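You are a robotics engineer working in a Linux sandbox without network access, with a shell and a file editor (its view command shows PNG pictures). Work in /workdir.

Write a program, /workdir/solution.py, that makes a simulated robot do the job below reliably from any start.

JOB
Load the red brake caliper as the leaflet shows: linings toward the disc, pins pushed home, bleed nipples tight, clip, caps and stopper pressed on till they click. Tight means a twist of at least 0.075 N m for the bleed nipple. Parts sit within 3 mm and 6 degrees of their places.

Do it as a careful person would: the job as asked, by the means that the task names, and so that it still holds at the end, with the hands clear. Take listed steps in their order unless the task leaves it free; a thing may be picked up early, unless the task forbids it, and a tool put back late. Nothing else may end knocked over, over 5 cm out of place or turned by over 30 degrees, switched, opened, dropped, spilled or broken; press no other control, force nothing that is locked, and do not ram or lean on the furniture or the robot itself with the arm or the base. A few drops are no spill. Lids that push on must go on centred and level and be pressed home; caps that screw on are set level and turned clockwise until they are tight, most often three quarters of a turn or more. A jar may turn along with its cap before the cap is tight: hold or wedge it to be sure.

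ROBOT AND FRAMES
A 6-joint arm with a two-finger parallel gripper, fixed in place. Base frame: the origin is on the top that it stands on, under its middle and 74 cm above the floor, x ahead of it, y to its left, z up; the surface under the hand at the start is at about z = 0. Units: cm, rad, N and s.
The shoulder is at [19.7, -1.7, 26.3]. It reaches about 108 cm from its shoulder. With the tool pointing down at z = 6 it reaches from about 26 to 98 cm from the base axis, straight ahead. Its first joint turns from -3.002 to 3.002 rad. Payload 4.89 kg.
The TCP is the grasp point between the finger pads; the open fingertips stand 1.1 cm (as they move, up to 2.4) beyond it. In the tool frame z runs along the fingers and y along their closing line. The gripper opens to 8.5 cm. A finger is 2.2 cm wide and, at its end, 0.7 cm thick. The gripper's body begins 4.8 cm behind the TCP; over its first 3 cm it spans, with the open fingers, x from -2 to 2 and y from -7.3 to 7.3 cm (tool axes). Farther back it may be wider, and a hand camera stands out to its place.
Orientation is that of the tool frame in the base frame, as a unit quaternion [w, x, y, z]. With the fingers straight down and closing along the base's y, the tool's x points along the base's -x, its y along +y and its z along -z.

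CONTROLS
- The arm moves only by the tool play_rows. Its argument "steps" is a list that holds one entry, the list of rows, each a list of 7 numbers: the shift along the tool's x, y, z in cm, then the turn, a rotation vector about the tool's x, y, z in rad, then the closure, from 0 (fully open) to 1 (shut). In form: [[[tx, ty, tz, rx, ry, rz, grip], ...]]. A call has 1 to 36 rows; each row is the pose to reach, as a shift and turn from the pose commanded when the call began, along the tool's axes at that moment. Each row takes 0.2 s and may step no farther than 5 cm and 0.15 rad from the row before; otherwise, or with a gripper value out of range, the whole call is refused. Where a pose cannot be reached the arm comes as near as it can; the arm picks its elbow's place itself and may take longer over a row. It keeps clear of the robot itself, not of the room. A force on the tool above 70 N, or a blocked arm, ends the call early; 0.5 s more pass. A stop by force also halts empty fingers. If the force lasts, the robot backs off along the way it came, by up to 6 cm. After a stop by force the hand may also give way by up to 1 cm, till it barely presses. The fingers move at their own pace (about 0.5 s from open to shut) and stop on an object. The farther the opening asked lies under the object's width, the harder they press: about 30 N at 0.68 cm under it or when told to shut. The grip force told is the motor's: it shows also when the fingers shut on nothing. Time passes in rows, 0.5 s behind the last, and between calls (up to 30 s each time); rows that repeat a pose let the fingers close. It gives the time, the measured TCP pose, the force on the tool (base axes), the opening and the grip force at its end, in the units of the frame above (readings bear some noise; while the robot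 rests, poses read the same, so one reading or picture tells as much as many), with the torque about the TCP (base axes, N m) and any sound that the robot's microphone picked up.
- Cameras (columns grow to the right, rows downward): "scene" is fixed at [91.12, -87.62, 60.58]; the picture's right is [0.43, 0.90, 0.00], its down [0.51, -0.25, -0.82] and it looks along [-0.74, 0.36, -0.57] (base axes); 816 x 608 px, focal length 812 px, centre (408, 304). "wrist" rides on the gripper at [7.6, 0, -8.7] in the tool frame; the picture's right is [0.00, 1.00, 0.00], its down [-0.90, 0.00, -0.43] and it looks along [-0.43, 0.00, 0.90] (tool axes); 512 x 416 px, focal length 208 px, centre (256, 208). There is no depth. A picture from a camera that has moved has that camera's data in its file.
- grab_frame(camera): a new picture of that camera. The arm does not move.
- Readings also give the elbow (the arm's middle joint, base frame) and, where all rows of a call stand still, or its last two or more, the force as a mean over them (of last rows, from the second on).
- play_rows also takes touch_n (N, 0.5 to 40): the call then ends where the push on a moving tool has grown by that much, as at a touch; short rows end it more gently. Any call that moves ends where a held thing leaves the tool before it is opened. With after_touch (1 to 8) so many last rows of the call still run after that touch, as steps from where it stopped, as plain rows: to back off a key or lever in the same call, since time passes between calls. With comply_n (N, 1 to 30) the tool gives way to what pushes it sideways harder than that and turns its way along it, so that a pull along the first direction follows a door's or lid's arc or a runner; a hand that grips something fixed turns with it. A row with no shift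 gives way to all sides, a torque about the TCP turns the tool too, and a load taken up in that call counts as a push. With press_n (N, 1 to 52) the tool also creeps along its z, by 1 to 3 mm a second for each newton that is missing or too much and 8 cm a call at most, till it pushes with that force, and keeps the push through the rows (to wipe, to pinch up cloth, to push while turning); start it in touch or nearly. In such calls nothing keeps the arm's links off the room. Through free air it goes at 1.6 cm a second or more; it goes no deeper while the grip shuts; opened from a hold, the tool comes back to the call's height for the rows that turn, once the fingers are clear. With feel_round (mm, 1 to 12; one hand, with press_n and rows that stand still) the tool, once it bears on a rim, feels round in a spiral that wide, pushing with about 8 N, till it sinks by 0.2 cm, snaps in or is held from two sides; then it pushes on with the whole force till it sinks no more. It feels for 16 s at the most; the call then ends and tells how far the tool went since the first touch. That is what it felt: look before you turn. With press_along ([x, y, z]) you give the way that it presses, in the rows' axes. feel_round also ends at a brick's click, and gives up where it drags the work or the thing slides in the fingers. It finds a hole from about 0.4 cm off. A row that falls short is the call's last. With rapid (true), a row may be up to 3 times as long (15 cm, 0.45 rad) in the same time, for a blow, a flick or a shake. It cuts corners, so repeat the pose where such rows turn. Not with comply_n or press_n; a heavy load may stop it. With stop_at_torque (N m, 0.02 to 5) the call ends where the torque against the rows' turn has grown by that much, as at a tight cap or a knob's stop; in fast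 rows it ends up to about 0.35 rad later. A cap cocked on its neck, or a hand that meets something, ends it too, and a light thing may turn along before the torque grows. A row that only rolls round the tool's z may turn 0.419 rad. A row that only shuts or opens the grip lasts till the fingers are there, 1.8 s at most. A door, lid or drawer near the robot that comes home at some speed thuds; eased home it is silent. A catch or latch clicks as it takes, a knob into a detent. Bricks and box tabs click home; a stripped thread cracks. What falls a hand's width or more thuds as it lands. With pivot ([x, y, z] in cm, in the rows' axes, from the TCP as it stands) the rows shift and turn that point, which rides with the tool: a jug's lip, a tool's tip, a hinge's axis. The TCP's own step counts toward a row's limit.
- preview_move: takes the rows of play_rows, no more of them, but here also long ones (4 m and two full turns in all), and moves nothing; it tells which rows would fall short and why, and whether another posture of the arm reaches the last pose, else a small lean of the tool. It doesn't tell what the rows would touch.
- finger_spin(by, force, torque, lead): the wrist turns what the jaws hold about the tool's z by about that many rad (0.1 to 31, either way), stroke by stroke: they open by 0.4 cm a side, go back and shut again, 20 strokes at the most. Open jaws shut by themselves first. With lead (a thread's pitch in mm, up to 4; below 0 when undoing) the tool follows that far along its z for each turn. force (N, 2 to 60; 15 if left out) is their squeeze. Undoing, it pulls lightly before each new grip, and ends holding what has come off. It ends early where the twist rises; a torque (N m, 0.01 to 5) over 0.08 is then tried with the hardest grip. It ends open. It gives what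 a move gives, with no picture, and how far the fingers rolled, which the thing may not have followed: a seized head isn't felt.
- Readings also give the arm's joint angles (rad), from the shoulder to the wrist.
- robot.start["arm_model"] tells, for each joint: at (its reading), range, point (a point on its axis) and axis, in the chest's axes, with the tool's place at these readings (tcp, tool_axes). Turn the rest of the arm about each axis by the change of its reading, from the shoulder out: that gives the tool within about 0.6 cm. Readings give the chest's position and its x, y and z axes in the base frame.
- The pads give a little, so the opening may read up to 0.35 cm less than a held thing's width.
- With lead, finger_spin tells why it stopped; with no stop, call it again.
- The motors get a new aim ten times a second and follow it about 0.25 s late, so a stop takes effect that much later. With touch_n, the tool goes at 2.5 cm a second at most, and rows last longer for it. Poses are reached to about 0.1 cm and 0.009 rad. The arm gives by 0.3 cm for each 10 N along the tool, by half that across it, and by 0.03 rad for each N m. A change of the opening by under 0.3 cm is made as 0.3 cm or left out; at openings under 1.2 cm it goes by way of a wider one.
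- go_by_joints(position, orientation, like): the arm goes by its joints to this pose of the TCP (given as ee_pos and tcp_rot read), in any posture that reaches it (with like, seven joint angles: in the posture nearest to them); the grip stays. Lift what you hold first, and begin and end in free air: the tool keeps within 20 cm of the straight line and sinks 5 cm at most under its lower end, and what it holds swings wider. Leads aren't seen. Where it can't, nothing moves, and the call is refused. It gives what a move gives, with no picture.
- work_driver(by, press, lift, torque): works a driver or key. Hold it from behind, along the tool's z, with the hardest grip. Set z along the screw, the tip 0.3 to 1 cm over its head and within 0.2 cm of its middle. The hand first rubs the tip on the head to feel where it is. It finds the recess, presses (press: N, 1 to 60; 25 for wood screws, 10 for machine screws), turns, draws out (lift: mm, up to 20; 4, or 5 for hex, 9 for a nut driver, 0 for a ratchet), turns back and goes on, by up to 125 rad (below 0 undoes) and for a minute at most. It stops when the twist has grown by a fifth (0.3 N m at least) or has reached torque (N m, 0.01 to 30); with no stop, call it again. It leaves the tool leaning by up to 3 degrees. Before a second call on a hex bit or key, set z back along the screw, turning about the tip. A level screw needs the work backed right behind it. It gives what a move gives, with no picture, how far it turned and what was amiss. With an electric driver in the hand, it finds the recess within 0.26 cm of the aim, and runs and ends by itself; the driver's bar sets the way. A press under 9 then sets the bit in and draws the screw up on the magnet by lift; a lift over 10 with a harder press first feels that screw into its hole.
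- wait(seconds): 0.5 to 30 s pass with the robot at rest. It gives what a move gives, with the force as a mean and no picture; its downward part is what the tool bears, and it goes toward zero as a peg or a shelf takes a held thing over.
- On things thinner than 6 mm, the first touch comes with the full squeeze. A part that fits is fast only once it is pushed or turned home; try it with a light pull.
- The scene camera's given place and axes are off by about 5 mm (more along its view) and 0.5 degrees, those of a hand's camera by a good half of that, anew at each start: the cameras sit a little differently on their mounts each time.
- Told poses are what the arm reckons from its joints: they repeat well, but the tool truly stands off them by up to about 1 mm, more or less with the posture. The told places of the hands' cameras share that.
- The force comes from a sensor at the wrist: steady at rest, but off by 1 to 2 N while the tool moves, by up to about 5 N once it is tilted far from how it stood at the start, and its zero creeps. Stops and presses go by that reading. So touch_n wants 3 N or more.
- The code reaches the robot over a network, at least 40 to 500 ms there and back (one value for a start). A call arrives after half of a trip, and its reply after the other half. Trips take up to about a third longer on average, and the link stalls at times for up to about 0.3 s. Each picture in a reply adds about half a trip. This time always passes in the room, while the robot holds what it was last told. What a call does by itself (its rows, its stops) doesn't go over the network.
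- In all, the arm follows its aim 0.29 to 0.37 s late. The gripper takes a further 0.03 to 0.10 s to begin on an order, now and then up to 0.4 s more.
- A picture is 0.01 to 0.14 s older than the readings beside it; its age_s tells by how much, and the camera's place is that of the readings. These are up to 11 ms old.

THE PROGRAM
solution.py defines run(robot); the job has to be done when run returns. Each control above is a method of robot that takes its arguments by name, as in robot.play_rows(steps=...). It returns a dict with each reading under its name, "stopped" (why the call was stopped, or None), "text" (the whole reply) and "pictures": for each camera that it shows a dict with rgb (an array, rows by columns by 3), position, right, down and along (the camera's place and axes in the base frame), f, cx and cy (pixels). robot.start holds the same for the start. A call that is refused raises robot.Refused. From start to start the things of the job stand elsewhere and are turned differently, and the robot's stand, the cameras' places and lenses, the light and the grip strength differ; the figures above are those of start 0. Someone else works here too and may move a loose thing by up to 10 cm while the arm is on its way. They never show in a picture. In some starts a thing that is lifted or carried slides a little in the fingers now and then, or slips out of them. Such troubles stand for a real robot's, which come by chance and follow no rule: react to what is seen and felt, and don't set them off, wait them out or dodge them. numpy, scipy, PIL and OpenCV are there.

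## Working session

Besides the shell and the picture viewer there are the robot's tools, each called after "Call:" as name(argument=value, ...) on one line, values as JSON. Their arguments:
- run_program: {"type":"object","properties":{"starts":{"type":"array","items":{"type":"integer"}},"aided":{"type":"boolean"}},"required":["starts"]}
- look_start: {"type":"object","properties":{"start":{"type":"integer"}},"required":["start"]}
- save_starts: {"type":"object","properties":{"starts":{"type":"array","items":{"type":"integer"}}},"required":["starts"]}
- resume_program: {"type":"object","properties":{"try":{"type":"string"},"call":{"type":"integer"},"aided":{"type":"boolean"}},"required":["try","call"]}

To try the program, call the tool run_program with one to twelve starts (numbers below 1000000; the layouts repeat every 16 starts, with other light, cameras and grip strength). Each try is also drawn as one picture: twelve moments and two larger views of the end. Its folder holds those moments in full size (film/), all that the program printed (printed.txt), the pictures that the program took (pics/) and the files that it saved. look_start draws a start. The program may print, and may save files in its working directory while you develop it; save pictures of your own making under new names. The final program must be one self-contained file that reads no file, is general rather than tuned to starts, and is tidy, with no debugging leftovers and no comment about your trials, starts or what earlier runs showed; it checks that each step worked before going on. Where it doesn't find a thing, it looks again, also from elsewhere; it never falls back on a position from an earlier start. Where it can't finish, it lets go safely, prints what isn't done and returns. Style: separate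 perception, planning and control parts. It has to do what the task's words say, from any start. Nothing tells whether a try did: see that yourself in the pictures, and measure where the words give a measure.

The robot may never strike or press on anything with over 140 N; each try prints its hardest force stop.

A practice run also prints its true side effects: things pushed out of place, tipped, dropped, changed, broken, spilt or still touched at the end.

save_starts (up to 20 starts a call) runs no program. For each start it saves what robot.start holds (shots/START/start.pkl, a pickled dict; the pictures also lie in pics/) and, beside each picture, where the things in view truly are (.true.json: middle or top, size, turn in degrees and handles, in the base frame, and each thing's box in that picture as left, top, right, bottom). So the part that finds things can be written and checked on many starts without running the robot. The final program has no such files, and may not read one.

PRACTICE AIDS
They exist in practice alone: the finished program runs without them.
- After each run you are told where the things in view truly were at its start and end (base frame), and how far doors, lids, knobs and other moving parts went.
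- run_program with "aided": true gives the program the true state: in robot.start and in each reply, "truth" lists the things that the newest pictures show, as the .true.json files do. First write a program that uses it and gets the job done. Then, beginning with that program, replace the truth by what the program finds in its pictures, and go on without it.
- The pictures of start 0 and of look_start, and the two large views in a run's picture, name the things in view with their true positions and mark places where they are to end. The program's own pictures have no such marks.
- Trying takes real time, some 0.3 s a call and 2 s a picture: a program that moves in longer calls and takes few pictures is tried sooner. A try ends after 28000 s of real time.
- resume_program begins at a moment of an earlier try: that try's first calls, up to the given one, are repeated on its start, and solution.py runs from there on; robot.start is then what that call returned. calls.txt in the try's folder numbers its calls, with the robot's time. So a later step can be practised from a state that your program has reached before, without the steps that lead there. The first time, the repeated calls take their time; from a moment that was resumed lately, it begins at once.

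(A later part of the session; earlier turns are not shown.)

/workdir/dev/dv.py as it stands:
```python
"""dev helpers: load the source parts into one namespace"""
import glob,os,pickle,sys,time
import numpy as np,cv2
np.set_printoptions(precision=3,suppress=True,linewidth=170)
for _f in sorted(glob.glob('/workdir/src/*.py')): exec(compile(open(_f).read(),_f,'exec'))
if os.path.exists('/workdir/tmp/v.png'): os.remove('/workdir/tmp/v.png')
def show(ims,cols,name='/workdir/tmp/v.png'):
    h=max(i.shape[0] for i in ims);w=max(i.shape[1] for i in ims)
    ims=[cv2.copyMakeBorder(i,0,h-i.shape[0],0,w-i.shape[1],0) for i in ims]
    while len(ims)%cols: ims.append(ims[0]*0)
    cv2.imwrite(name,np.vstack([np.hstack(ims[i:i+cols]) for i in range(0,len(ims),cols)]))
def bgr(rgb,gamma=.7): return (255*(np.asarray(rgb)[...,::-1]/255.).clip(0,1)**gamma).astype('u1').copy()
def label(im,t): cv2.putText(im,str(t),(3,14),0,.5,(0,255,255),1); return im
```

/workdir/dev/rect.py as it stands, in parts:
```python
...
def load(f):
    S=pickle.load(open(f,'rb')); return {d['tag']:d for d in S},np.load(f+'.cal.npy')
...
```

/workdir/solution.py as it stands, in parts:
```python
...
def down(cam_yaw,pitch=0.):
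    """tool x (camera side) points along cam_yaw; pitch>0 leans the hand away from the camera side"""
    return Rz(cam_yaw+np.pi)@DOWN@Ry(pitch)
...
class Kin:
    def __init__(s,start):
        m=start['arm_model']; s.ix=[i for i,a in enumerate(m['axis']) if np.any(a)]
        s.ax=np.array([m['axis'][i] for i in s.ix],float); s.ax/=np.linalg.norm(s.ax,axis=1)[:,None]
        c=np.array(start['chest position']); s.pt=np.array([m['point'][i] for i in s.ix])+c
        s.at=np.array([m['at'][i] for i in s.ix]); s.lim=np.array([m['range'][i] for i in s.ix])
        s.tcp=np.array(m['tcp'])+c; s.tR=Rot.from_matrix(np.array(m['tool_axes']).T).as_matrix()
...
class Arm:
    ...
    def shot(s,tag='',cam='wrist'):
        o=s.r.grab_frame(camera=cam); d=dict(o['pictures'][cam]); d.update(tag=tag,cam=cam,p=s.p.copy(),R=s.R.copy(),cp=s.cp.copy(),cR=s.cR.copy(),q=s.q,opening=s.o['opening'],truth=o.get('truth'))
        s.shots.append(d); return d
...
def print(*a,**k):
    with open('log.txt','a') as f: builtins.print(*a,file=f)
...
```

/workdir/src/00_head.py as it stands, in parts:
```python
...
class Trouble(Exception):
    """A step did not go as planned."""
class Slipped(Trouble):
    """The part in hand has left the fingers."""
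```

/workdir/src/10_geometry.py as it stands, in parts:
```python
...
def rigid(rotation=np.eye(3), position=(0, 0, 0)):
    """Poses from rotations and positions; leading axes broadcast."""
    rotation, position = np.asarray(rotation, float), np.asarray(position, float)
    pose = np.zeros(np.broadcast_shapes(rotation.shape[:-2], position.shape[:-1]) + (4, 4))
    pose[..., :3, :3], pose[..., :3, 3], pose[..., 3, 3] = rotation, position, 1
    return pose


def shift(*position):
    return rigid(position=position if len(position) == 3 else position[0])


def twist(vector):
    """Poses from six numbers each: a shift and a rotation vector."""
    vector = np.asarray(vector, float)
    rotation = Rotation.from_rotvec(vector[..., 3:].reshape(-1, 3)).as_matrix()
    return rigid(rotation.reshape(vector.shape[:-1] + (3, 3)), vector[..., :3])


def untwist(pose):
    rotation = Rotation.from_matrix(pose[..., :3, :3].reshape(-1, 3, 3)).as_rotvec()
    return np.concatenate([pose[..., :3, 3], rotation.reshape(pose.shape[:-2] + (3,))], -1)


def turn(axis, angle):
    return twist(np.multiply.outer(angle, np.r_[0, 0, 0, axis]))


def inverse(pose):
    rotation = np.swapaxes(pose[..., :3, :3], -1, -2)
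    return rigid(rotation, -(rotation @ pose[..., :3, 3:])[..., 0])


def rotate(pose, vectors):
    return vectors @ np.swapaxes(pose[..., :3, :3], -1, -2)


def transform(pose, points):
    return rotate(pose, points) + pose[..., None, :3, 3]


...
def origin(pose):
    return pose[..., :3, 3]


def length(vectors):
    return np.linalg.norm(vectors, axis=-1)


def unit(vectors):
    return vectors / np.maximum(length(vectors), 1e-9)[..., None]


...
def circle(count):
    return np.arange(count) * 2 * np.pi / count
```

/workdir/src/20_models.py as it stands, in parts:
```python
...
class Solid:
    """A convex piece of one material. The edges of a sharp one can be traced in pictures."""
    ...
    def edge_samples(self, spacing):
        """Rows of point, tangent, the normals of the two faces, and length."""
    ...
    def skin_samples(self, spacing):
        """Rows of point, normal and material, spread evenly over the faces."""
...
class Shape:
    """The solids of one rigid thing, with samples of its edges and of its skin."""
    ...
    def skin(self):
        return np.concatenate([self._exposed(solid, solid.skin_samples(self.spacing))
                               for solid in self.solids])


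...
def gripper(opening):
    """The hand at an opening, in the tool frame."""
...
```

```bash
cd /workdir/src && cat > 30_view.py <<'E'
# ======================================================================================
# Perception
# ======================================================================================

@dataclass(eq=False)
class Body:
    """A shape at a place."""
    shape: Shape
    pose: np.ndarray


class View:
    """One picture and the pose of the camera that took it."""

    def __init__(self, picture, hand=None, mount=np.eye(4)):
        axes = np.transpose([picture[name] for name in ("right", "down", "along")])
        self.told = rigid(Rotation.from_matrix(axes).as_matrix(), picture["position"])
        self.camera = self.told @ mount
        self.rgb, self.hand = picture["rgb"], hand
        self.focal, self.centre = picture["f"], np.array([picture["cx"], picture["cy"]]) - 0.5
        self.size = np.array(self.rgb.shape[1::-1])

    def project(self, points, camera=None):
        """Pixels and depths of points."""
        camera = self.camera if camera is None else camera
        local = (points - origin(camera)) @ camera[:3, :3]
        depth = local[..., 2]
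        return local[..., :2] / np.maximum(depth, 0.1)[..., None] * self.focal + self.centre, depth

    def shows(self, pixels, border=0):
        return ((pixels >= border) & (pixels <= self.size - 1 - border)).all(-1)

    def rays(self, pixels):
        """Directions through pixels, scaled to a depth of one."""
        flat = (pixels - self.centre) / self.focal
        return rotate(self.camera, np.concatenate([flat, np.ones_like(flat[..., :1])], -1))

    def render(self, bodies):
        """The depth and the material that each pixel should show."""
        slopes = [((np.arange(n) - c) / self.focal).astype(np.float32)
                  for n, c in zip(self.size, self.centre)]
        upward = self.camera[2, :3].astype(np.float32)
        fall = -(upward[0] * slopes[0] + upward[1] * slopes[1][:, None] + upward[2])
        depth = np.float32(self.camera[2, 3]) / np.maximum(fall, 1e-3)
        material = np.full(depth.shape, TABLE, np.uint8)
        for body in bodies:
            local = inverse(self.camera) @ body.pose
            for solid in body.shape.solids:
                pixels, depths = self.project(transform(body.pose, solid.corners))
                low = np.clip(np.floor(pixels.min(0)), 0, self.size).astype(int)
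                high = np.clip(np.ceil(pixels.max(0)) + 1, 0, self.size).astype(int)
                normals = rotate(local, solid.planes[:, :3])
                gaps = solid.planes[:, 3] - normals @ origin(local)
                if depths.max() < 1 or gaps.max() < 0 or (high <= low).any():
                    continue
                cols, rows = slice(low[0], high[0]), slice(low[1], high[1])
                near, far = np.zeros_like(depth[rows, cols]), depth[rows, cols].copy()
                for (a, b, c), gap in zip(normals.astype(np.float32), gaps.astype(np.float32)):
                    approach = -(a * slopes[0][cols] + (b * slopes[1][rows, None] + c))
                    if gap > 0:
                        np.maximum(near, gap / np.maximum(approach, 1e-6), out=near)
                    else:
                        np.minimum(far, gap / np.minimum(approach, -1e-6), out=far)
                hit = near < far
                depth[rows, cols][hit], material[rows, cols][hit] = near[hit], solid.material
        return depth, material


E
cat > 40_plan.py <<'E'
# ======================================================================================
# Planning
# ======================================================================================

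OPEN = 8.5
POINTING_DOWN = turn(X, np.pi)


def upright(position, heading):
    """Tool poses that point straight down, with the camera toward the heading."""
    return shift(position) @ turn(Z, heading) @ POINTING_DOWN


def tilt(tools):
    return np.arccos(np.clip(-tools[..., 2, 2], -1, 1))


class Kinematics:
    """Closed-form postures of the arm: elbow up, wrist ahead of the forearm."""

    def __init__(self, start):
        model, chest = start["arm_model"], np.array(start["chest position"])
        used = np.any(model["axis"], axis=1)
        axes, points = unit(np.array(model["axis"])[used]), np.array(model["point"])[used] + chest
        wrist = points[4] + axes[4] * dot(points[5] - points[4], axes[4])
        self.limits, self.shoulder = np.array(model["range"])[used], points[0]
        self.offset = dot(wrist - points[0], axes[1])
        self.upper, self.fore, self.link = length(np.cross(
            [points[2] - points[1], points[3] - points[2], wrist - points[3]], axes[1]))
        self.hand = length(model["tcp"] + chest - wrist)

    def posture(self, tools):
        """Whether tool poses are in reach, their wrist roll, and points along the arm's links."""
        along = tools[..., :3, 2]
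        wrist = origin(tools) - self.hand * along
        radial = wrist - self.shoulder
        radius = np.maximum(length(radial[..., :2]), self.offset)
        swing = np.arctan2(radial[..., 1], radial[..., 0]) - np.arcsin(self.offset / radius)
        outward = np.stack([np.cos(swing), np.sin(swing), 0 * swing], -1)
        across = np.cross(Z, outward)
        link = unit(np.cross(along, across))
        knuckle = wrist - self.link * link
        ahead, up = dot(knuckle - self.shoulder, outward), knuckle[..., 2] - self.shoulder[2]
        bend = np.arccos(np.clip((ahead ** 2 + up ** 2 - self.upper ** 2 - self.fore ** 2)
                                 / (2 * self.upper * self.fore), -1, 1))
        lean = np.arctan2(ahead, up) - np.arctan2(self.fore * np.sin(bend),
                                                  self.upper + self.fore * np.cos(bend))
        pitch = lean + bend + np.arctan2(link[..., 2], dot(link, outward))
        roll = np.arctan2(dot(tools[..., :3, 0], np.cross(link, along)),
                          -dot(tools[..., :3, 0], link))
        joints = np.stack([swing, lean, bend, pitch, np.arccos(dot(along, across)), roll], -1)
        room = np.minimum(joints - self.limits[:, 0], self.limits[:, 1] - joints)
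        reached = ((room > (0.05, 0.05, 0.15, 0.05, 0.05, 0.05)).all(-1)
                   & (np.abs(dot(along, across)) < 0.93) & (ahead > 16) & (radius > 27))
        forearm = knuckle - self.offset * across
        links = np.stack([wrist + 5 * along, wrist, knuckle, (knuckle + forearm) / 2, forearm], -2)
        return reached, roll, links


@lru_cache(maxsize=None)
def hand_points(opening):
    """Points on the fingers, closely set, and points on the rest of the hand."""
    fingers = [solid for solid in gripper(opening).solids if solid.corners[:, 2].max() > -0.5]
    rest = [solid for solid in gripper(opening).solids if solid not in fingers]
    close = np.concatenate([np.r_[solid.corners, solid.skin_samples(0.45)[:, :3]]
                            for solid in fingers]
                           + [solid.edge_samples(0.25)[:, :3] for solid in fingers[::2]])
    wide = np.concatenate([np.r_[solid.corners, solid.skin_samples(1.1)[:, :3]] for solid in rest])
    return close, wide[wide[:, 2] > -15]


class Terrain:
    """A map of how high things stand on the bench, also widened by several margins."""
    CELL, REACH = 0.1, np.array([50, 40])
    MARGINS = np.array([0, 0.1, 0.2, 0.4, 0.7, 1.2])

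    def __init__(self, bench, bodies):
        self.to_map = shift(*self.REACH, 0) @ inverse(bench)
        u, v = [np.arange(-r, r, self.CELL, dtype=np.float32) for r in self.REACH]
        beyond = np.maximum(np.abs(u)[:, None] - 35, 0)
        self.height = np.clip(np.maximum(beyond, (beyond > 0) * 2 * (v - 16)), 0, 27)
        for body in bodies:
            for solid in body.shape.solids:
                self._raise(self.to_map @ body.pose, solid)

    def _raise(self, pose, solid):
        corners = transform(pose, solid.corners)
        cells = corners[:, 1::-1] / self.CELL - 0.5
        left, top, width, height = cv2.boundingRect(np.round(cells).astype(np.int32))
        rows = np.arange(max(top, 0), min(top + height, self.height.shape[0]))
        cols = np.arange(max(left, 0), min(left + width, self.height.shape[1]))
        if not (len(rows) and len(cols)):
            return
        inside = np.zeros((len(rows), len(cols)), np.uint8)
        outline = cv2.convexHull(np.round((cells - (cols[0], rows[0])) * 16).astype(np.int32))
        cv2.fillConvexPoly(inside, outline, 1, shift=4)
        roof = np.full(inside.shape, corners[:, 2].max())
        normals = rotate(pose, solid.planes[:, :3])
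        for (a, b, c), gap in zip(normals, solid.planes[:, 3] - normals @ origin(pose)):
            if c > 0.2:
                roof = np.minimum(roof, -((a * (rows[:, None] + 0.5) + b * (cols + 0.5))
                                          * self.CELL + gap) / c)
        patch = self.height[rows[0]:rows[-1] + 1, cols[0]:cols[-1] + 1]
        np.maximum(patch, roof * inside, out=patch, casting="unsafe")

    @cached_property
    def widened(self):
        layers, layer = [], self.height
        for step in range(round(self.MARGINS[-1] / self.CELL) + 1):
            if np.isclose(self.MARGINS, step * self.CELL).any():
                layers.append(layer)
            layer = cv2.dilate(layer, cv2.getStructuringElement(
                cv2.MORPH_RECT if step % 2 else cv2.MORPH_CROSS, (3, 3)))
        return layers

    @cached_property
    def arm_layer(self):
        return ndimage.maximum_filter(self.height, 90) + 5

    @cached_property
    def narrowed(self):
        return cv2.erode(self.height, np.ones((5, 5), np.uint8))

    def _cells(self, points):
        points = transform(self.to_map, points.reshape(-1, 3)).reshape(points.shape)
        cells = np.clip((points[..., :2] / self.CELL).astype(int), 0,
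                        np.subtract(self.height.shape, 1))
        return cells[..., 0] * self.height.shape[1] + cells[..., 1], points[..., 2]

    def above(self, points, layer):
        """How far points stand over one of the layers."""
        cells, heights = self._cells(points)
        return heights - layer.ravel()[cells]

    def margin(self, points, headroom):
        """The widest sideways margin that each set of points keeps, or -1 if it collides."""
        cells, heights = self._cells(points)
        clear = sum((heights - layer.ravel()[cells]).min(-1) > headroom for layer in self.widened)
        return np.r_[-1, self.MARGINS][clear]


class Planner:
    """Finds postures, paths and viewpoints that keep clear of the terrain."""

    def __init__(self, start):
        self.arm = Kinematics(start)
        view = View(start["pictures"]["wrist"])
        self.lens = inverse(tool_pose(start)) @ view.told
        self.sight = View(start["pictures"]["wrist"], mount=inverse(view.told) @ self.lens)
        hidden = self.sight.render([Body(gripper(OPEN), np.eye(4))])[1] == HAND
        self.clear_pixels = ndimage.distance_transform_edt(np.pad(~hidden, 1))[1:-1, 1:-1]

    def headroom(self, terrain, tools, opening, load=None):
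        """How far the hand, its load and the arm stand over whatever is near them."""
        close, wide = hand_points(opening)
        points = np.r_[close[::6], wide[::2]]
        if load is not None:
            points = np.r_[points, transform(load.pose, load.shape.corners),
                           transform(load.pose, load.shape.skin[::4, :3])]
        links = self.arm.posture(tools)[2]
        return np.minimum(terrain.above(transform(tools, points), terrain.widened[-1]).min(-1),
                          terrain.above(links, terrain.arm_layer).min(-1))

    def line(self, start, goal, stride=4.0):
        """Poses along a straight line; the tool turns the way that the wrist allows."""
        ends = np.array([start, goal])
        swings = unit(np.cross(-Z, ends[:, :3, 2])) * tilt(ends)[:, None]
        level = inverse(twist(np.c_[0 * swings, swings])) @ ends
        headings = np.arctan2(level[:, 1, 0], level[:, 0, 0])
        short = (headings[1] - headings[0] + np.pi) % (2 * np.pi) - np.pi
        for spin in (short, short - np.copysign(2 * np.pi, short)):
            count = max(length(origin(goal) - origin(start)) / stride,
                        np.hypot(spin, length(swings[1] - swings[0])) / 0.135, 1)
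            t = np.linspace(0, 1, int(np.ceil(count)) + 1)[:, None]
            path = twist(np.c_[origin(start) * (1 - t) + origin(goal) * t,
                               swings[0] * (1 - t) + swings[1] * t])
            path = path @ upright((0, 0, 0), headings[0] + spin * t[:, 0])
            if np.abs(np.diff(self.arm.posture(path)[1])).max() < 1:
                break
        return path[1:]

    def route(self, terrain, start, goal, opening, load=None):
        """Straight to the goal if that is free, else up, across and down."""
        def lacking(a, b):
            return 1.2 - self.headroom(terrain, self.line(a, b, 1.5), opening, load).min()

        if lacking(start, goal) <= 0:
            return self.line(start, goal)
        top = max(start[2, 3], goal[2, 3])
        first, last = [shift(0, 0, top - end[2, 3]) @ end for end in (start, goal)]
        lift = shift(0, 0, max(lacking(first, last), 0))
        stops = [start, lift @ first, lift @ last, goal]
        legs = [self.line(a, b) for a, b in zip(stops, stops[1:])]
        return np.concatenate([legs[0], legs[0][-1:], legs[1], legs[1][-1:], legs[2]])

    def viewpoints(self, terrain, start, target, radius, count):
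        """Tool poses that show a ball about the target from near by and from different sides."""
        grid = itertools.product(circle(12), (15 * DEG, 38 * DEG), (1, 1.25, 1.55, 1.9), circle(12))
        azimuth, zenith, scale, heading = np.transpose(list(grid))
        sights = np.c_[np.sin(zenith) * np.cos(azimuth), np.sin(zenith) * np.sin(azimuth),
                       np.cos(zenith)]
        distance = scale * (12.5 + 0.6 * radius)
        tools = upright(target + sights * distance[:, None], heading) @ shift(-origin(self.lens))
        pixels = self.sight.project(transform(inverse(tools), target[None])[:, 0])[0]
        cols, rows = np.clip(pixels, 0, self.sight.size - 1).astype(int).T
        good = self.clear_pixels[rows, cols] > 1.25 * self.sight.focal * radius / distance
        good &= self.arm.posture(tools)[0]
        good[good] = self.headroom(terrain, tools[good], OPEN) > 1.5
        if not good.any():
            raise Trouble("found no place to look from")
        tools, sights, distance = tools[good], sights[good], distance[good]
        rim = target + 0.6 * radius * np.array([X, -X, Y, -Y, 0 * Z])
        steps = np.linspace(0.02, 0.6, 30)[:, None, None]
        rays = rim + steps * (origin(tools @ self.lens)[:, None, None] - rim)
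        seen = (terrain.above(rays, terrain.height).min(1) > 0).mean(-1) + 0.02
        gains = ((np.eye(3) - sights[:, :, None] * sights[:, None])
                 * (seen ** 2 * (12 / distance) ** 2)[:, None, None])
        rolls = self.arm.posture(tools)[1]
        known, chosen = 0.03 * np.eye(3), [start]
        for _ in range(count):
            effort = (0.15 * np.abs(rolls - self.arm.posture(chosen[-1])[1])
                      + 0.004 * length(origin(tools) - origin(chosen[-1])))
            best = np.argmax(np.log(np.linalg.det(known + gains)) - effort)
            known, gains[best] = known + gains[best], 0
            chosen.append(tools[best])
        return chosen[1:]


E
cat > 50_hand.py <<'E'
# ======================================================================================
# Control
# ======================================================================================

def tool_pose(reply):
    return rigid(Rotation.from_quat(np.roll(reply["tcp_rot"], -1)).as_matrix(), reply["ee_pos"])


class Hand:
    """Sends motions to the robot and keeps its latest readings."""

    def __init__(self, robot):
        self.robot, self.clicks = robot, 0
        self._read(robot.start)
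        self.aim, self.asked = self.pose, min(self.opening, OPEN)

    def _read(self, reply):
        self.pose, self.opening = tool_pose(reply), reply["opening"]
        self.force, self.stopped = np.array(reply["ft_force"]), reply["stopped"]
        self.clicks += any(word in str(reply.get("heard")) for word in ("snap", "click"))
        self.short = any(key.startswith("out of reach") for key in reply)

    def _call(self, control, **arguments):
        try:
            self._read(getattr(self.robot, control)(**arguments))
        except self.robot.Refused as refusal:
            raise Trouble(f"the robot refused a move: {refusal}") from None
        if self.stopped and "left the tool" in self.stopped:
            self.aim = self.pose
            raise Slipped("the part slipped out of the fingers")

    def _rows(self, path):
        grip = float(np.clip(1 - self.asked / OPEN, 0, 1))
        return [[row + [grip] for row in untwist(inverse(self.aim) @ np.array(path)).tolist()]]

    def play(self, path, **options):
        """Follows a path. Tells whether it got to the end of it."""
        path = np.array(path)
        while len(path):
            turns = length(untwist(inverse(self.aim) @ path[:36])[:, 3:])
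            count = np.argmax(np.r_[turns > 2.6, True])
            self._call("play_rows", steps=self._rows(path[:count]), **options)
            if self.stopped or self.short:
                self.aim = self.pose
                return False
            self.aim, path = path[count - 1], path[count:]
        if "press_n" in options or "comply_n" in options:
            self.aim = self.pose
        return True

    def fly(self, path):
        """Follows a path through free air."""
        if not self.play([*path, path[-1]]):
            raise Trouble(f"the arm did not get there: {self.stopped or 'out of reach'}")
        self.aim = self.pose

    def set_opening(self, opening):
        self.asked = opening
        self.play([self.aim])

    def picture(self, camera):
        return self.robot.grab_frame(camera=camera)["pictures"][camera]


E
cat > /workdir/dev/rec.py <<'E'

# ---------------- dev only ----------------
import pickle as _pk, builtins as _b, time as _t
np.set_printoptions(precision=2,suppress=True,linewidth=190)
def log(*a):
    with open('log.txt','a') as f: _b.print(*a,file=f)
class Rec:
    def __init__(s,r):
        s.r=r; s.start=r.start; s.Refused=r.Refused; s.f=open('rec.pkl','wb'); _pk.dump(('start',{},r.start),s.f); s.n=0; s.tag=''; s.last=r.start; s.truth=r.start.get('truth')
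    def __getattr__(s,name):
        def call(**kw):
            s.n+=1
            try: o=getattr(s.r,name)(**kw)
            except s.Refused as e:
                _pk.dump((name,dict(kw,tag=s.tag),str(e)),s.f); s.f.flush(); raise
            _pk.dump((name,dict(kw,tag=s.tag),dict(o)),s.f); s.f.flush()
            if 'clock' in o: s.last=o
            if o.get('truth') is not None: s.truth=o['truth']
            return o
        return call
E
cat > /workdir/dev/e6.py <<'E'
def run(robot):
    robot=Rec(robot); T=robot.start['truth']
    pins=[t for t in T if t['name']=='pad pin']; yaw=pins[0]['yaw']*DEG
    B=turn(Z,yaw); O=np.mean(np.unique([t['centre'] for t in pins],axis=0),0)-B[:3,:3]@[16.81,6.4,0]; O[2]=0; B=shift(O)@B
    hand=Hand(robot); pl=Planner(robot.start)
    bodies=[Body(CALIPER,B),Body(RACK,B@shift(-18.5,0,0)),Body(BOARD,B@shift(18.5,0,0)),Body(Shape([box((-23,-14),(-5,10.5),(0,8.5),WOOD)]),B)]
    lf=[t for t in T if t['name']=='caliper leaflet']
    leaf=Body(Shape([Solid([(x,y,z) for x in(-34,34) for y,z in((15,0),(29,26.5),(40,0))],PAPER)]),B)
    ter=Terrain(B,bodies+[leaf])
    def go(t,tag):
        if not pl.arm.posture(t)[0] or pl.headroom(ter,t[None],OPEN)[0]<1: log('skip',tag); return
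        try: hand.fly(pl.route(ter,hand.pose,t,OPEN))
        except Trouble as e: log(tag,e); return
        robot.tag=tag; hand.picture('wrist'); log(tag,untwist(inverse(t)@hand.pose)*[1,1,1,57,57,57],robot.last['clock'],'roll',pl.arm.posture(hand.pose)[1].round(2),robot.last['joint angles'][-1])
    def aimed(u,v,z,dist,head,pitch):
        R=B@upright((0,0,0),head*DEG)@turn(Y,pitch*DEG); R[:3,3]=0
        return shift(transform(B,np.array([[u,v,z]]))[0])@R@shift(-(origin(pl.lens)+dist*pl.lens[:3,2]))
    up=shift(0,0,max(0,33-hand.pose[2,3]))@hand.pose
    t=aimed(0,0,4,38,-90,25); t=shift(0,0,max(0,31-t[2,3]))@t
    hand.fly(np.r_[pl.line(hand.pose,up),pl.line(up,t)]); robot.tag='top'; hand.picture('wrist')
    for h,p,d in((-90,-18,21),(-90,45,21),(-150,0,20),(180,-15,22),(90,25,19),(30,10,20),(0,-15,22),(-30,0,20)):
        go(aimed(0,0,4,d,h,p),'cal')
    for u,v in((-24,-12),(-24,6),(-10,12),(8,12),(26,12),(28,-2),(24,-14),(0,-14)):
        go(shift(transform(B,np.array([[u,v,26.]]))[0])@turn(Z,yaw)@upright((0,0,0),-np.pi/2)@turn(Y,15*DEG)@shift(-origin(pl.lens)),'survey')
    seen={}
    robot.f.flush(); f=open('rec.pkl','rb')
    while True:
        try: o=_pk.load(f)[2]
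        except EOFError: break
        for t in o.get('truth') or []:
            if t['name'] in('dust cap','bleed nipple','spring clip','port stopper','caliper leaflet','pad pin','caliper pad','pad shim'): seen[t['name'],tuple(t['centre'])]=t
    lf=[t for (n,c),t in seen.items() if n=='caliper leaflet']
    if lf: leaf=Body(LEAFLET,shift(*lf[0]['centre'][:2],0)@turn(Z,lf[0]['yaw']*DEG)@shift(0,-10.5,0))
    L=[(n,np.array(c)) for (n,c) in seen if n!='caliper leaflet']
    done=set()
    for n,c in sorted(L,key=lambda x:(inverse(B)@np.r_[x[1],1])[0]):
        if n in done: continue
        if n in('pad pin','caliper pad','pad shim'): done.add(n)
        small=[Body(Shape([box((-1,1),(-1,1),(-1,1),WOOD)]),shift(c2)) for n2,c2 in L if c2 is not c and n2 not in('caliper pad','pad shim','pad pin')]
        ter=Terrain(B,bodies+small+[leaf]); t0=_t.process_time()
        V=pl.viewpoints(Terrain(B,bodies[:3]+small+[leaf]) if n in('pad pin',) else ter,hand.pose,c+[0,0,3*(n in('caliper pad','pad shim'))],{'dust cap':1.5,'bleed nipple':2,'port stopper':1.8,'spring clip':3.5}.get(n,5),3); log('plan',_t.process_time()-t0)
        for t in V: go(t,f'{n}|{c[0]},{c[1]},{c[2]}')
    hand.fly(pl.line(hand.pose,shift(0,0,10)@hand.pose))
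E
cd /workdir && cat src/*.py dev/rec.py dev/e6.py > solution.py && cat > dev/fake.py <<'E'
"""kinematic stand-in for dry runs: follows rows exactly, returns the start pictures"""
import pickle,json,numpy as np,sys,os
from scipy.spatial.transform import Rotation as R
class Fake:
    class Refused(Exception): pass
    def __init__(s,k):
        s.start=pickle.load(open(f'/workdir/shots/{k}/start.pkl','rb')); s.start['truth']=sum((json.load(open(f'/workdir/shots/{k}/pics/000_{c}.true.json'))['things'] for c in('scene','wrist')),[])
        s.p=np.array(s.start['ee_pos']); s.R=R.from_quat(np.roll(s.start['tcp_rot'],-1)); s.t=0
    def play_rows(s,steps,**k):
        rows=np.array(steps[0]); assert len(rows)<=36
        a=np.r_[np.zeros((1,7)),rows]; assert np.linalg.norm(np.diff(a[:,:3],axis=0),axis=1).max()<=5
        r=R.from_rotvec(a[:,3:6]); assert (r[:-1].inv()*r[1:]).magnitude().max()<=.15
        s.p=s.p+s.R.apply(rows[-1,:3]); s.R=s.R*r[-1]; s.t+=.2*len(rows)+.7
        return {'ee_pos':s.p.tolist(),'tcp_rot':np.roll(s.R.as_quat(),1).tolist(),'opening':8.5*(1-rows[-1,6]),'ft_force':[0,0,0],'stopped':None,'clock':round(s.t,1),'joint angles':[0]*7}
    def grab_frame(s,camera): return {'pictures':{camera:s.start['pictures'][camera]}}
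if __name__=='__main__':
    os.makedirs('/workdir/tmp/f',exist_ok=True); os.chdir('/workdir/tmp/f'); open('log.txt','w')
    g={}; exec(compile(open('/workdir/solution.py').read(),'solution.py','exec'),g); g['run'](Fake(int(sys.argv[1])))
E
time python3 dev/fake.py 0 && cut -c1-150 tmp/f/log.txt | head -40; tail -1 tmp/f/log.txt
```

```text
cal [-0. -0. -0. -0.  0.  0.] 6.8 roll 1.06 0
skip cal
cal [ 0.  0.  0. -0.  0. -0.] 9.5 roll 1.99 0
cal [ 0. -0.  0. -0. -0. -0.] 11.4 roll 2.6 0
cal [-0.  0.  0. -0. -0. -0.] 20.2 roll -2.08 0
cal [-0.  0.  0. -0. -0. -0.] 22.9 roll -1.09 0
cal [ 0. -0. -0. -0. -0.  0.] 24.8 roll -0.73 0
cal [-0.  0.  0.  0.  0.  0.] 26.7 roll -0.12 0
skip survey
skip survey
skip survey
skip survey
skip survey
survey [ 0. -0.  0. -0.  0. -0.] 29.2 roll 0.45 0
survey [ 0.  0.  0. -0.  0. -0.] 30.9 roll 0.65 0
survey [ 0.  0. -0. -0.  0. -0.] 33.2 roll 0.95 0
plan 0.05504560199999997
pad shim|35.3,-85.7,4.6 [ 0.  0.  0. -0. -0.  0.] 35.5 roll 1.16 0
pad shim|35.3,-85.7,4.6 [0. 0. 0. 0. 0. 0.] 38.8 roll 2.7 0
pad shim|35.3,-85.7,4.6 [0. 0. 0. 0. 0. 0.] 40.5 roll 2.81 0
plan 0.1244961750000001
caliper pad|45.2,-75.8,4.0 [ 0.  0. -0.  0.  0.  0.] 41.8 roll 2.87 0
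caliper pad|45.2,-75.8,4.0 [ 0.  0.  0.  0.  0. -0.] 43.5 roll 2.47 0
caliper pad|45.2,-75.8,4.0 [ 0. -0.  0.  0.  0.  0.] 46.0 roll 2.31 0
plan 0.14308401000000015
dust cap|17.0,-73.7,0.8 [ 0. -0.  0.  0.  0. -0.] 49.3 roll 2.55 0
dust cap|17.0,-73.7,0.8 [ 0. -0.  0.  0.  0. -0.] 50.6 roll 2.49 0
dust cap|17.0,-73.7,0.8 [ 0.  0.  0.  0.  0. -0.] 52.3 roll 2.6 0
plan 0.14482626200000004
dust cap|28.8,-55.9,1.4 [-0. -0. -0. -0.  0. -0.] 55.8 roll 2.67 0
dust cap|28.8,-55.9,1.4 [ 0. -0.  0. -0.  0. -0.] 58.1 roll 2.88 0
dust cap|28.8,-55.9,1.4 [ 0.  0.  0. -0.  0. -0.] 59.4 roll 2.88 0
plan 0.13157333100000002
port stopper|13.6,-69.9,0.9 [0. 0. 0. 0. 0. 0.] 62.5 roll 2.99 0
port stopper|13.6,-69.9,0.9 [ 0.  0. -0.  0. -0.  0.] 65.0 roll 2.02 0
port stopper|13.6,-69.9,0.9 [ 0.  0.  0.  0. -0.  0.] 68.3 roll 0.86 0
plan 0.13231730099999983
pad pin|14.0,-59.5,2.3 [ 0.  0.  0.  0. -0.  0.] 69.6 roll 0.9 0
pad pin|14.0,-59.5,2.3 [ 0.  0.  0.  0. -0.  0.] 71.3 roll 0.82 0
pad pin|14.0,-59.5,2.3 [ 0.  0.  0.  0. -0.  0.] 73.2 roll 0.99 0
spring clip|10.3,-40.4,0.9 [ 0.  0.  0. -0.  0.  0.] 94.1 roll -2.05 0
real	0m1.664s
user	0m2.278s
sys	0m0.239s
```

```bash
cd /workdir && python3 - <<'E'
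s=open('src/40_plan.py').read()
i=s.index('    def viewpoints(')
s=s[:i]+'''    def viewpoints(self, terrain, start, spots, heights, count, whole=True):
        """Tool poses that show the spots from near by and from different sides.

        With `whole`, pictures that hold all of the spots at once are preferred.
        """
        low, high = spots.min(0) - 9, spots.max(0) + 9
        places = np.array(list(itertools.product(*np.linspace(low[:2], high[:2], 9).T, heights)))
        places[:, 2] += spots[:, 2].mean()
        sights = places[:, None] - spots
        rays = spots + np.linspace(0.02, 0.6, 24)[:, None, None, None] * sights
        seen = terrain.above(rays, terrain.height).min(0) > 0
        tools = upright(places, circle(12)[:, None]) @ shift(-origin(self.lens))
        good = self.arm.posture(tools)[0]
        good[good] = self.headroom(terrain, tools[good], OPEN) > 1.5
        if not good.any():
            raise Trouble("found no place to look from")
        tools, place = tools[good], np.nonzero(good)[1]
        pixels = self.sight.project(transform(inverse(tools), spots))[0]
        cols, rows = np.moveaxis(np.clip(pixels, 0, self.sight.size - 1).astype(int), -1, 0)
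        framed = self.clear_pixels[rows, cols] > 10
        worth = framed * (seen[place] + 0.02) * (12 / length(sights[place])) ** 2
        if whole:
            worth *= framed.mean(1, keepdims=True) ** 4
        sights = unit(sights[place])
        gains = (np.eye(3) - sights[..., None] * sights[..., None, :]) * worth[..., None, None]
        rolls = self.arm.posture(tools)[1]
        known, chosen = 0.03 * np.eye(3), [start]
        for _ in range(count):
            effort = (0.1 * np.abs(rolls - self.arm.posture(chosen[-1])[1])
                      + 0.003 * length(origin(tools) - origin(chosen[-1]))) * 3 / count
            best = np.argmax(np.log(np.linalg.det(known + gains)).mean(1) - effort)
            known, gains[place == place[best]] = known + gains[best], 0
            chosen.append(tools[best])
        return chosen[1:]


'''
open('src/40_plan.py','w').write(s)
s=open('dev/e6.py').read()
i=s.index("    for u,v in((-24,-12)"); j=s.index("    seen={}")
s=s[:i]+'''    spots=transform(B,np.array([(u,v,0) for u in np.arange(-27,35,3.) for v in np.arange(-21,19,3.)])); spots[:,2]-=ter.above(spots,ter.height)-.8
    t0=_t.process_time(); V=pl.viewpoints(ter,hand.pose,spots,(22,28),8,False); log('plan',_t.process_time()-t0)
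    for t in V: log((inverse(B)@t@pl.lens)[:3,3],(inverse(B)@t)[:2,0]); go(t,'survey')
'''+s[j:]
i=s.index("        V=pl.viewpoints(Terrain"); j=s.index("        for t in V: go(t,f'")
s=s[:i]+'''        r={'dust cap':1,'bleed nipple':1.5,'port stopper':1.3,'spring clip':3}.get(n,4.5)
        V=pl.viewpoints(ter,hand.pose,c+[0,0,4*(n in('caliper pad','pad shim'))]+r*np.array([X,-X,Y,-Y,0*Z]),(12.5,15,18,22),3); log('plan',_t.process_time()-t0)
'''+s[j:]
s=s.replace("((-90,-18,21),(-90,45,21),(-150,0,20),(180,-15,22),(90,25,19),(30,10,20),(0,-15,22),(-30,0,20))","((-140,0,20),(-90,-18,21),(-90,25,19),(0,-15,22),(0,45,22),(90,45,21),(120,10,20))")
open('dev/e6.py','w').write(s)
E
cat src/*.py dev/rec.py dev/e6.py > solution.py; for k in 0 3 10; do python3 dev/fake.py $k && grep -v "^survey\||" tmp/f/log.txt | cut -c1-150 | head -19; tail -1 tmp/f/log.txt; done
```

```text
cal [-0.  0. -0. -0.  0.  0.] 7.2 roll 1.82 0
cal [-0. -0.  0. -0.  0.  0.] 9.5 roll 1.06 0
cal [ 0.  0.  0. -0.  0. -0.] 11.6 roll 0.74 0
cal [ 0.  0.  0. -0. -0.  0.] 15.1 roll -0.73 0
skip cal
cal [-0.  0. -0. -0.  0. -0.] 18.8 roll -2.01 0
cal [ 0.  0. -0. -0. -0.  0.] 21.1 roll -2.71 0
plan 0.653710643
[18.56 14.06 24.12] [0.71 0.71]
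[  3.   -17.06  24.12] [ 0.26 -0.97]
[-20.34   6.28  24.12] [-0.97  0.26]
[-20.34  -9.28  24.12] [-0.97 -0.26]
[ 18.56 -17.06  24.12] [ 0.26 -0.97]
[34.11 -1.5  24.12] [ 0.97 -0.26]
[ 3.   14.06 24.12] [0.26 0.97]
[-12.56  14.06  24.12] [-0.26  0.97]
plan 0.1548750590000001
plan 0.279639795
plan 0.31812453400000007
spring clip|10.3,-40.4,0.9 [-0.  0.  0.  0.  0. -0.] 99.2 roll -1.62 0
cal [ 0.  0. -0.  0.  0. -0.] 4.6 roll 1.9 0
cal [ 0.  0.  0. -0.  0.  0.] 6.9 roll 1.18 0
cal [-0.  0.  0. -0. -0.  0.] 9.0 roll 0.79 0
cal [ 0.  0. -0. -0. -0.  0.] 12.5 roll -0.66 0
cal [ 0.  0.  0. -0. -0. -0.] 15.0 roll -0.29 0
cal [-0.  0. -0. -0.  0. -0.] 18.9 roll -1.81 0
cal [ 0.  0. -0. -0. -0.  0.] 21.2 roll -2.62 0
plan 0.71920349
[ 3.   12.75 30.11] [0. 1.]
[ 12.75 -15.75  24.11] [ 0.5  -0.87]
[-26.25  -8.62  24.11] [-0.87 -0.5 ]
[-16.5    5.63  24.11] [-1.  0.]
[32.25 -8.63 24.11] [ 0.87 -0.5 ]
[22.5   5.62 24.11] [0.87 0.5 ]
[12.75 19.88 24.11] [0.5  0.87]
[-16.5   12.75  24.11] [-0.5   0.87]
plan 0.31587608300000003
plan 0.20100579400000007
plan 0.2919833649999999
port stopper|22.6,26.4,0.9 [0. 0. 0. 0. 0. 0.] 117.5 roll -0.82 0
cal [-0. -0.  0.  0.  0. -0.] 4.4 roll 2.01 0
cal [-0.  0.  0. -0.  0.  0.] 6.7 roll 1.26 0
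cal [ 0.  0.  0. -0. -0.  0.] 8.8 roll 0.92 0
cal [ 0.  0. -0. -0. -0.  0.] 12.3 roll -0.51 0
skip cal
cal [ 0.  0. -0. -0.  0.  0.] 16.0 roll -1.76 0
cal [ 0.  0.  0. -0. -0.  0.] 18.3 roll -2.51 0
plan 0.568627347
[12.75 12.75 24.12] [0.5  0.87]
[  3.   -15.75  24.12] [-0. -1.]
[-16.5  -15.75  24.12] [-0.5  -0.87]
[-16.5    5.63  24.12] [-1.  0.]
[32.25 -8.63 24.12] [ 0.87 -0.5 ]
[22.5  -1.5  24.12] [ 0.87 -0.5 ]
[-16.5   19.88  24.12] [-0.5   0.87]
[-16.5   12.75  24.12] [-0.5   0.87]
plan 0.12712097900000008
plan 0.14652832300000007
plan 0.23169009800000007
dust cap|18.5,39.4,0.8 [ 0.  0. -0. -0.  0. -0.] 109.7 roll -1.0 0
```

```bash
cd /workdir && python3 - <<'E'
s=open('src/40_plan.py').read()
i=s.index('        rolls = self.arm.posture(tools)[1]\n        known')
s=s[:i]+'''        rolls = self.arm.posture(tools)[1] - self.arm.posture(start)[1]
        known, chosen = 0.03 * np.eye(3), []
        for _ in range(count):
            effort = 0.3 / count * np.abs(rolls[:, None] - np.r_[0, rolls[chosen]]).min(1)
            best = np.argmax(np.log(np.linalg.det(known + gains)).mean(1) - effort)
            known, gains[place == place[best]] = known + gains[best], 0
            chosen.append(best)
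        chosen.sort(key=lambda index: rolls[index])
        return tools[chosen if abs(rolls[chosen[0]]) < abs(rolls[chosen[-1]]) else chosen[::-1]]


'''
open('src/40_plan.py','w').write(s)
E
cat src/*.py dev/rec.py dev/e6.py > solution.py; for k in 0 3 8 13; do python3 dev/fake.py $k ; tail -1 tmp/f/log.txt; done
```

```text
spring clip|10.3,-40.4,0.9 [-0.  0.  0.  0.  0. -0.] 91.8 roll 0.25 0
port stopper|22.6,26.4,0.9 [ 0.  0.  0.  0. -0.  0.] 109.7 roll -1.73 0
spring clip|24.7,31.6,0.9 [0. 0. 0. 0. 0. 0.] 90.5 roll -2.38 0
port stopper|24.7,31.4,0.9 [-0. -0.  0.  0. -0. -0.] 103.3 roll -0.84 0
```

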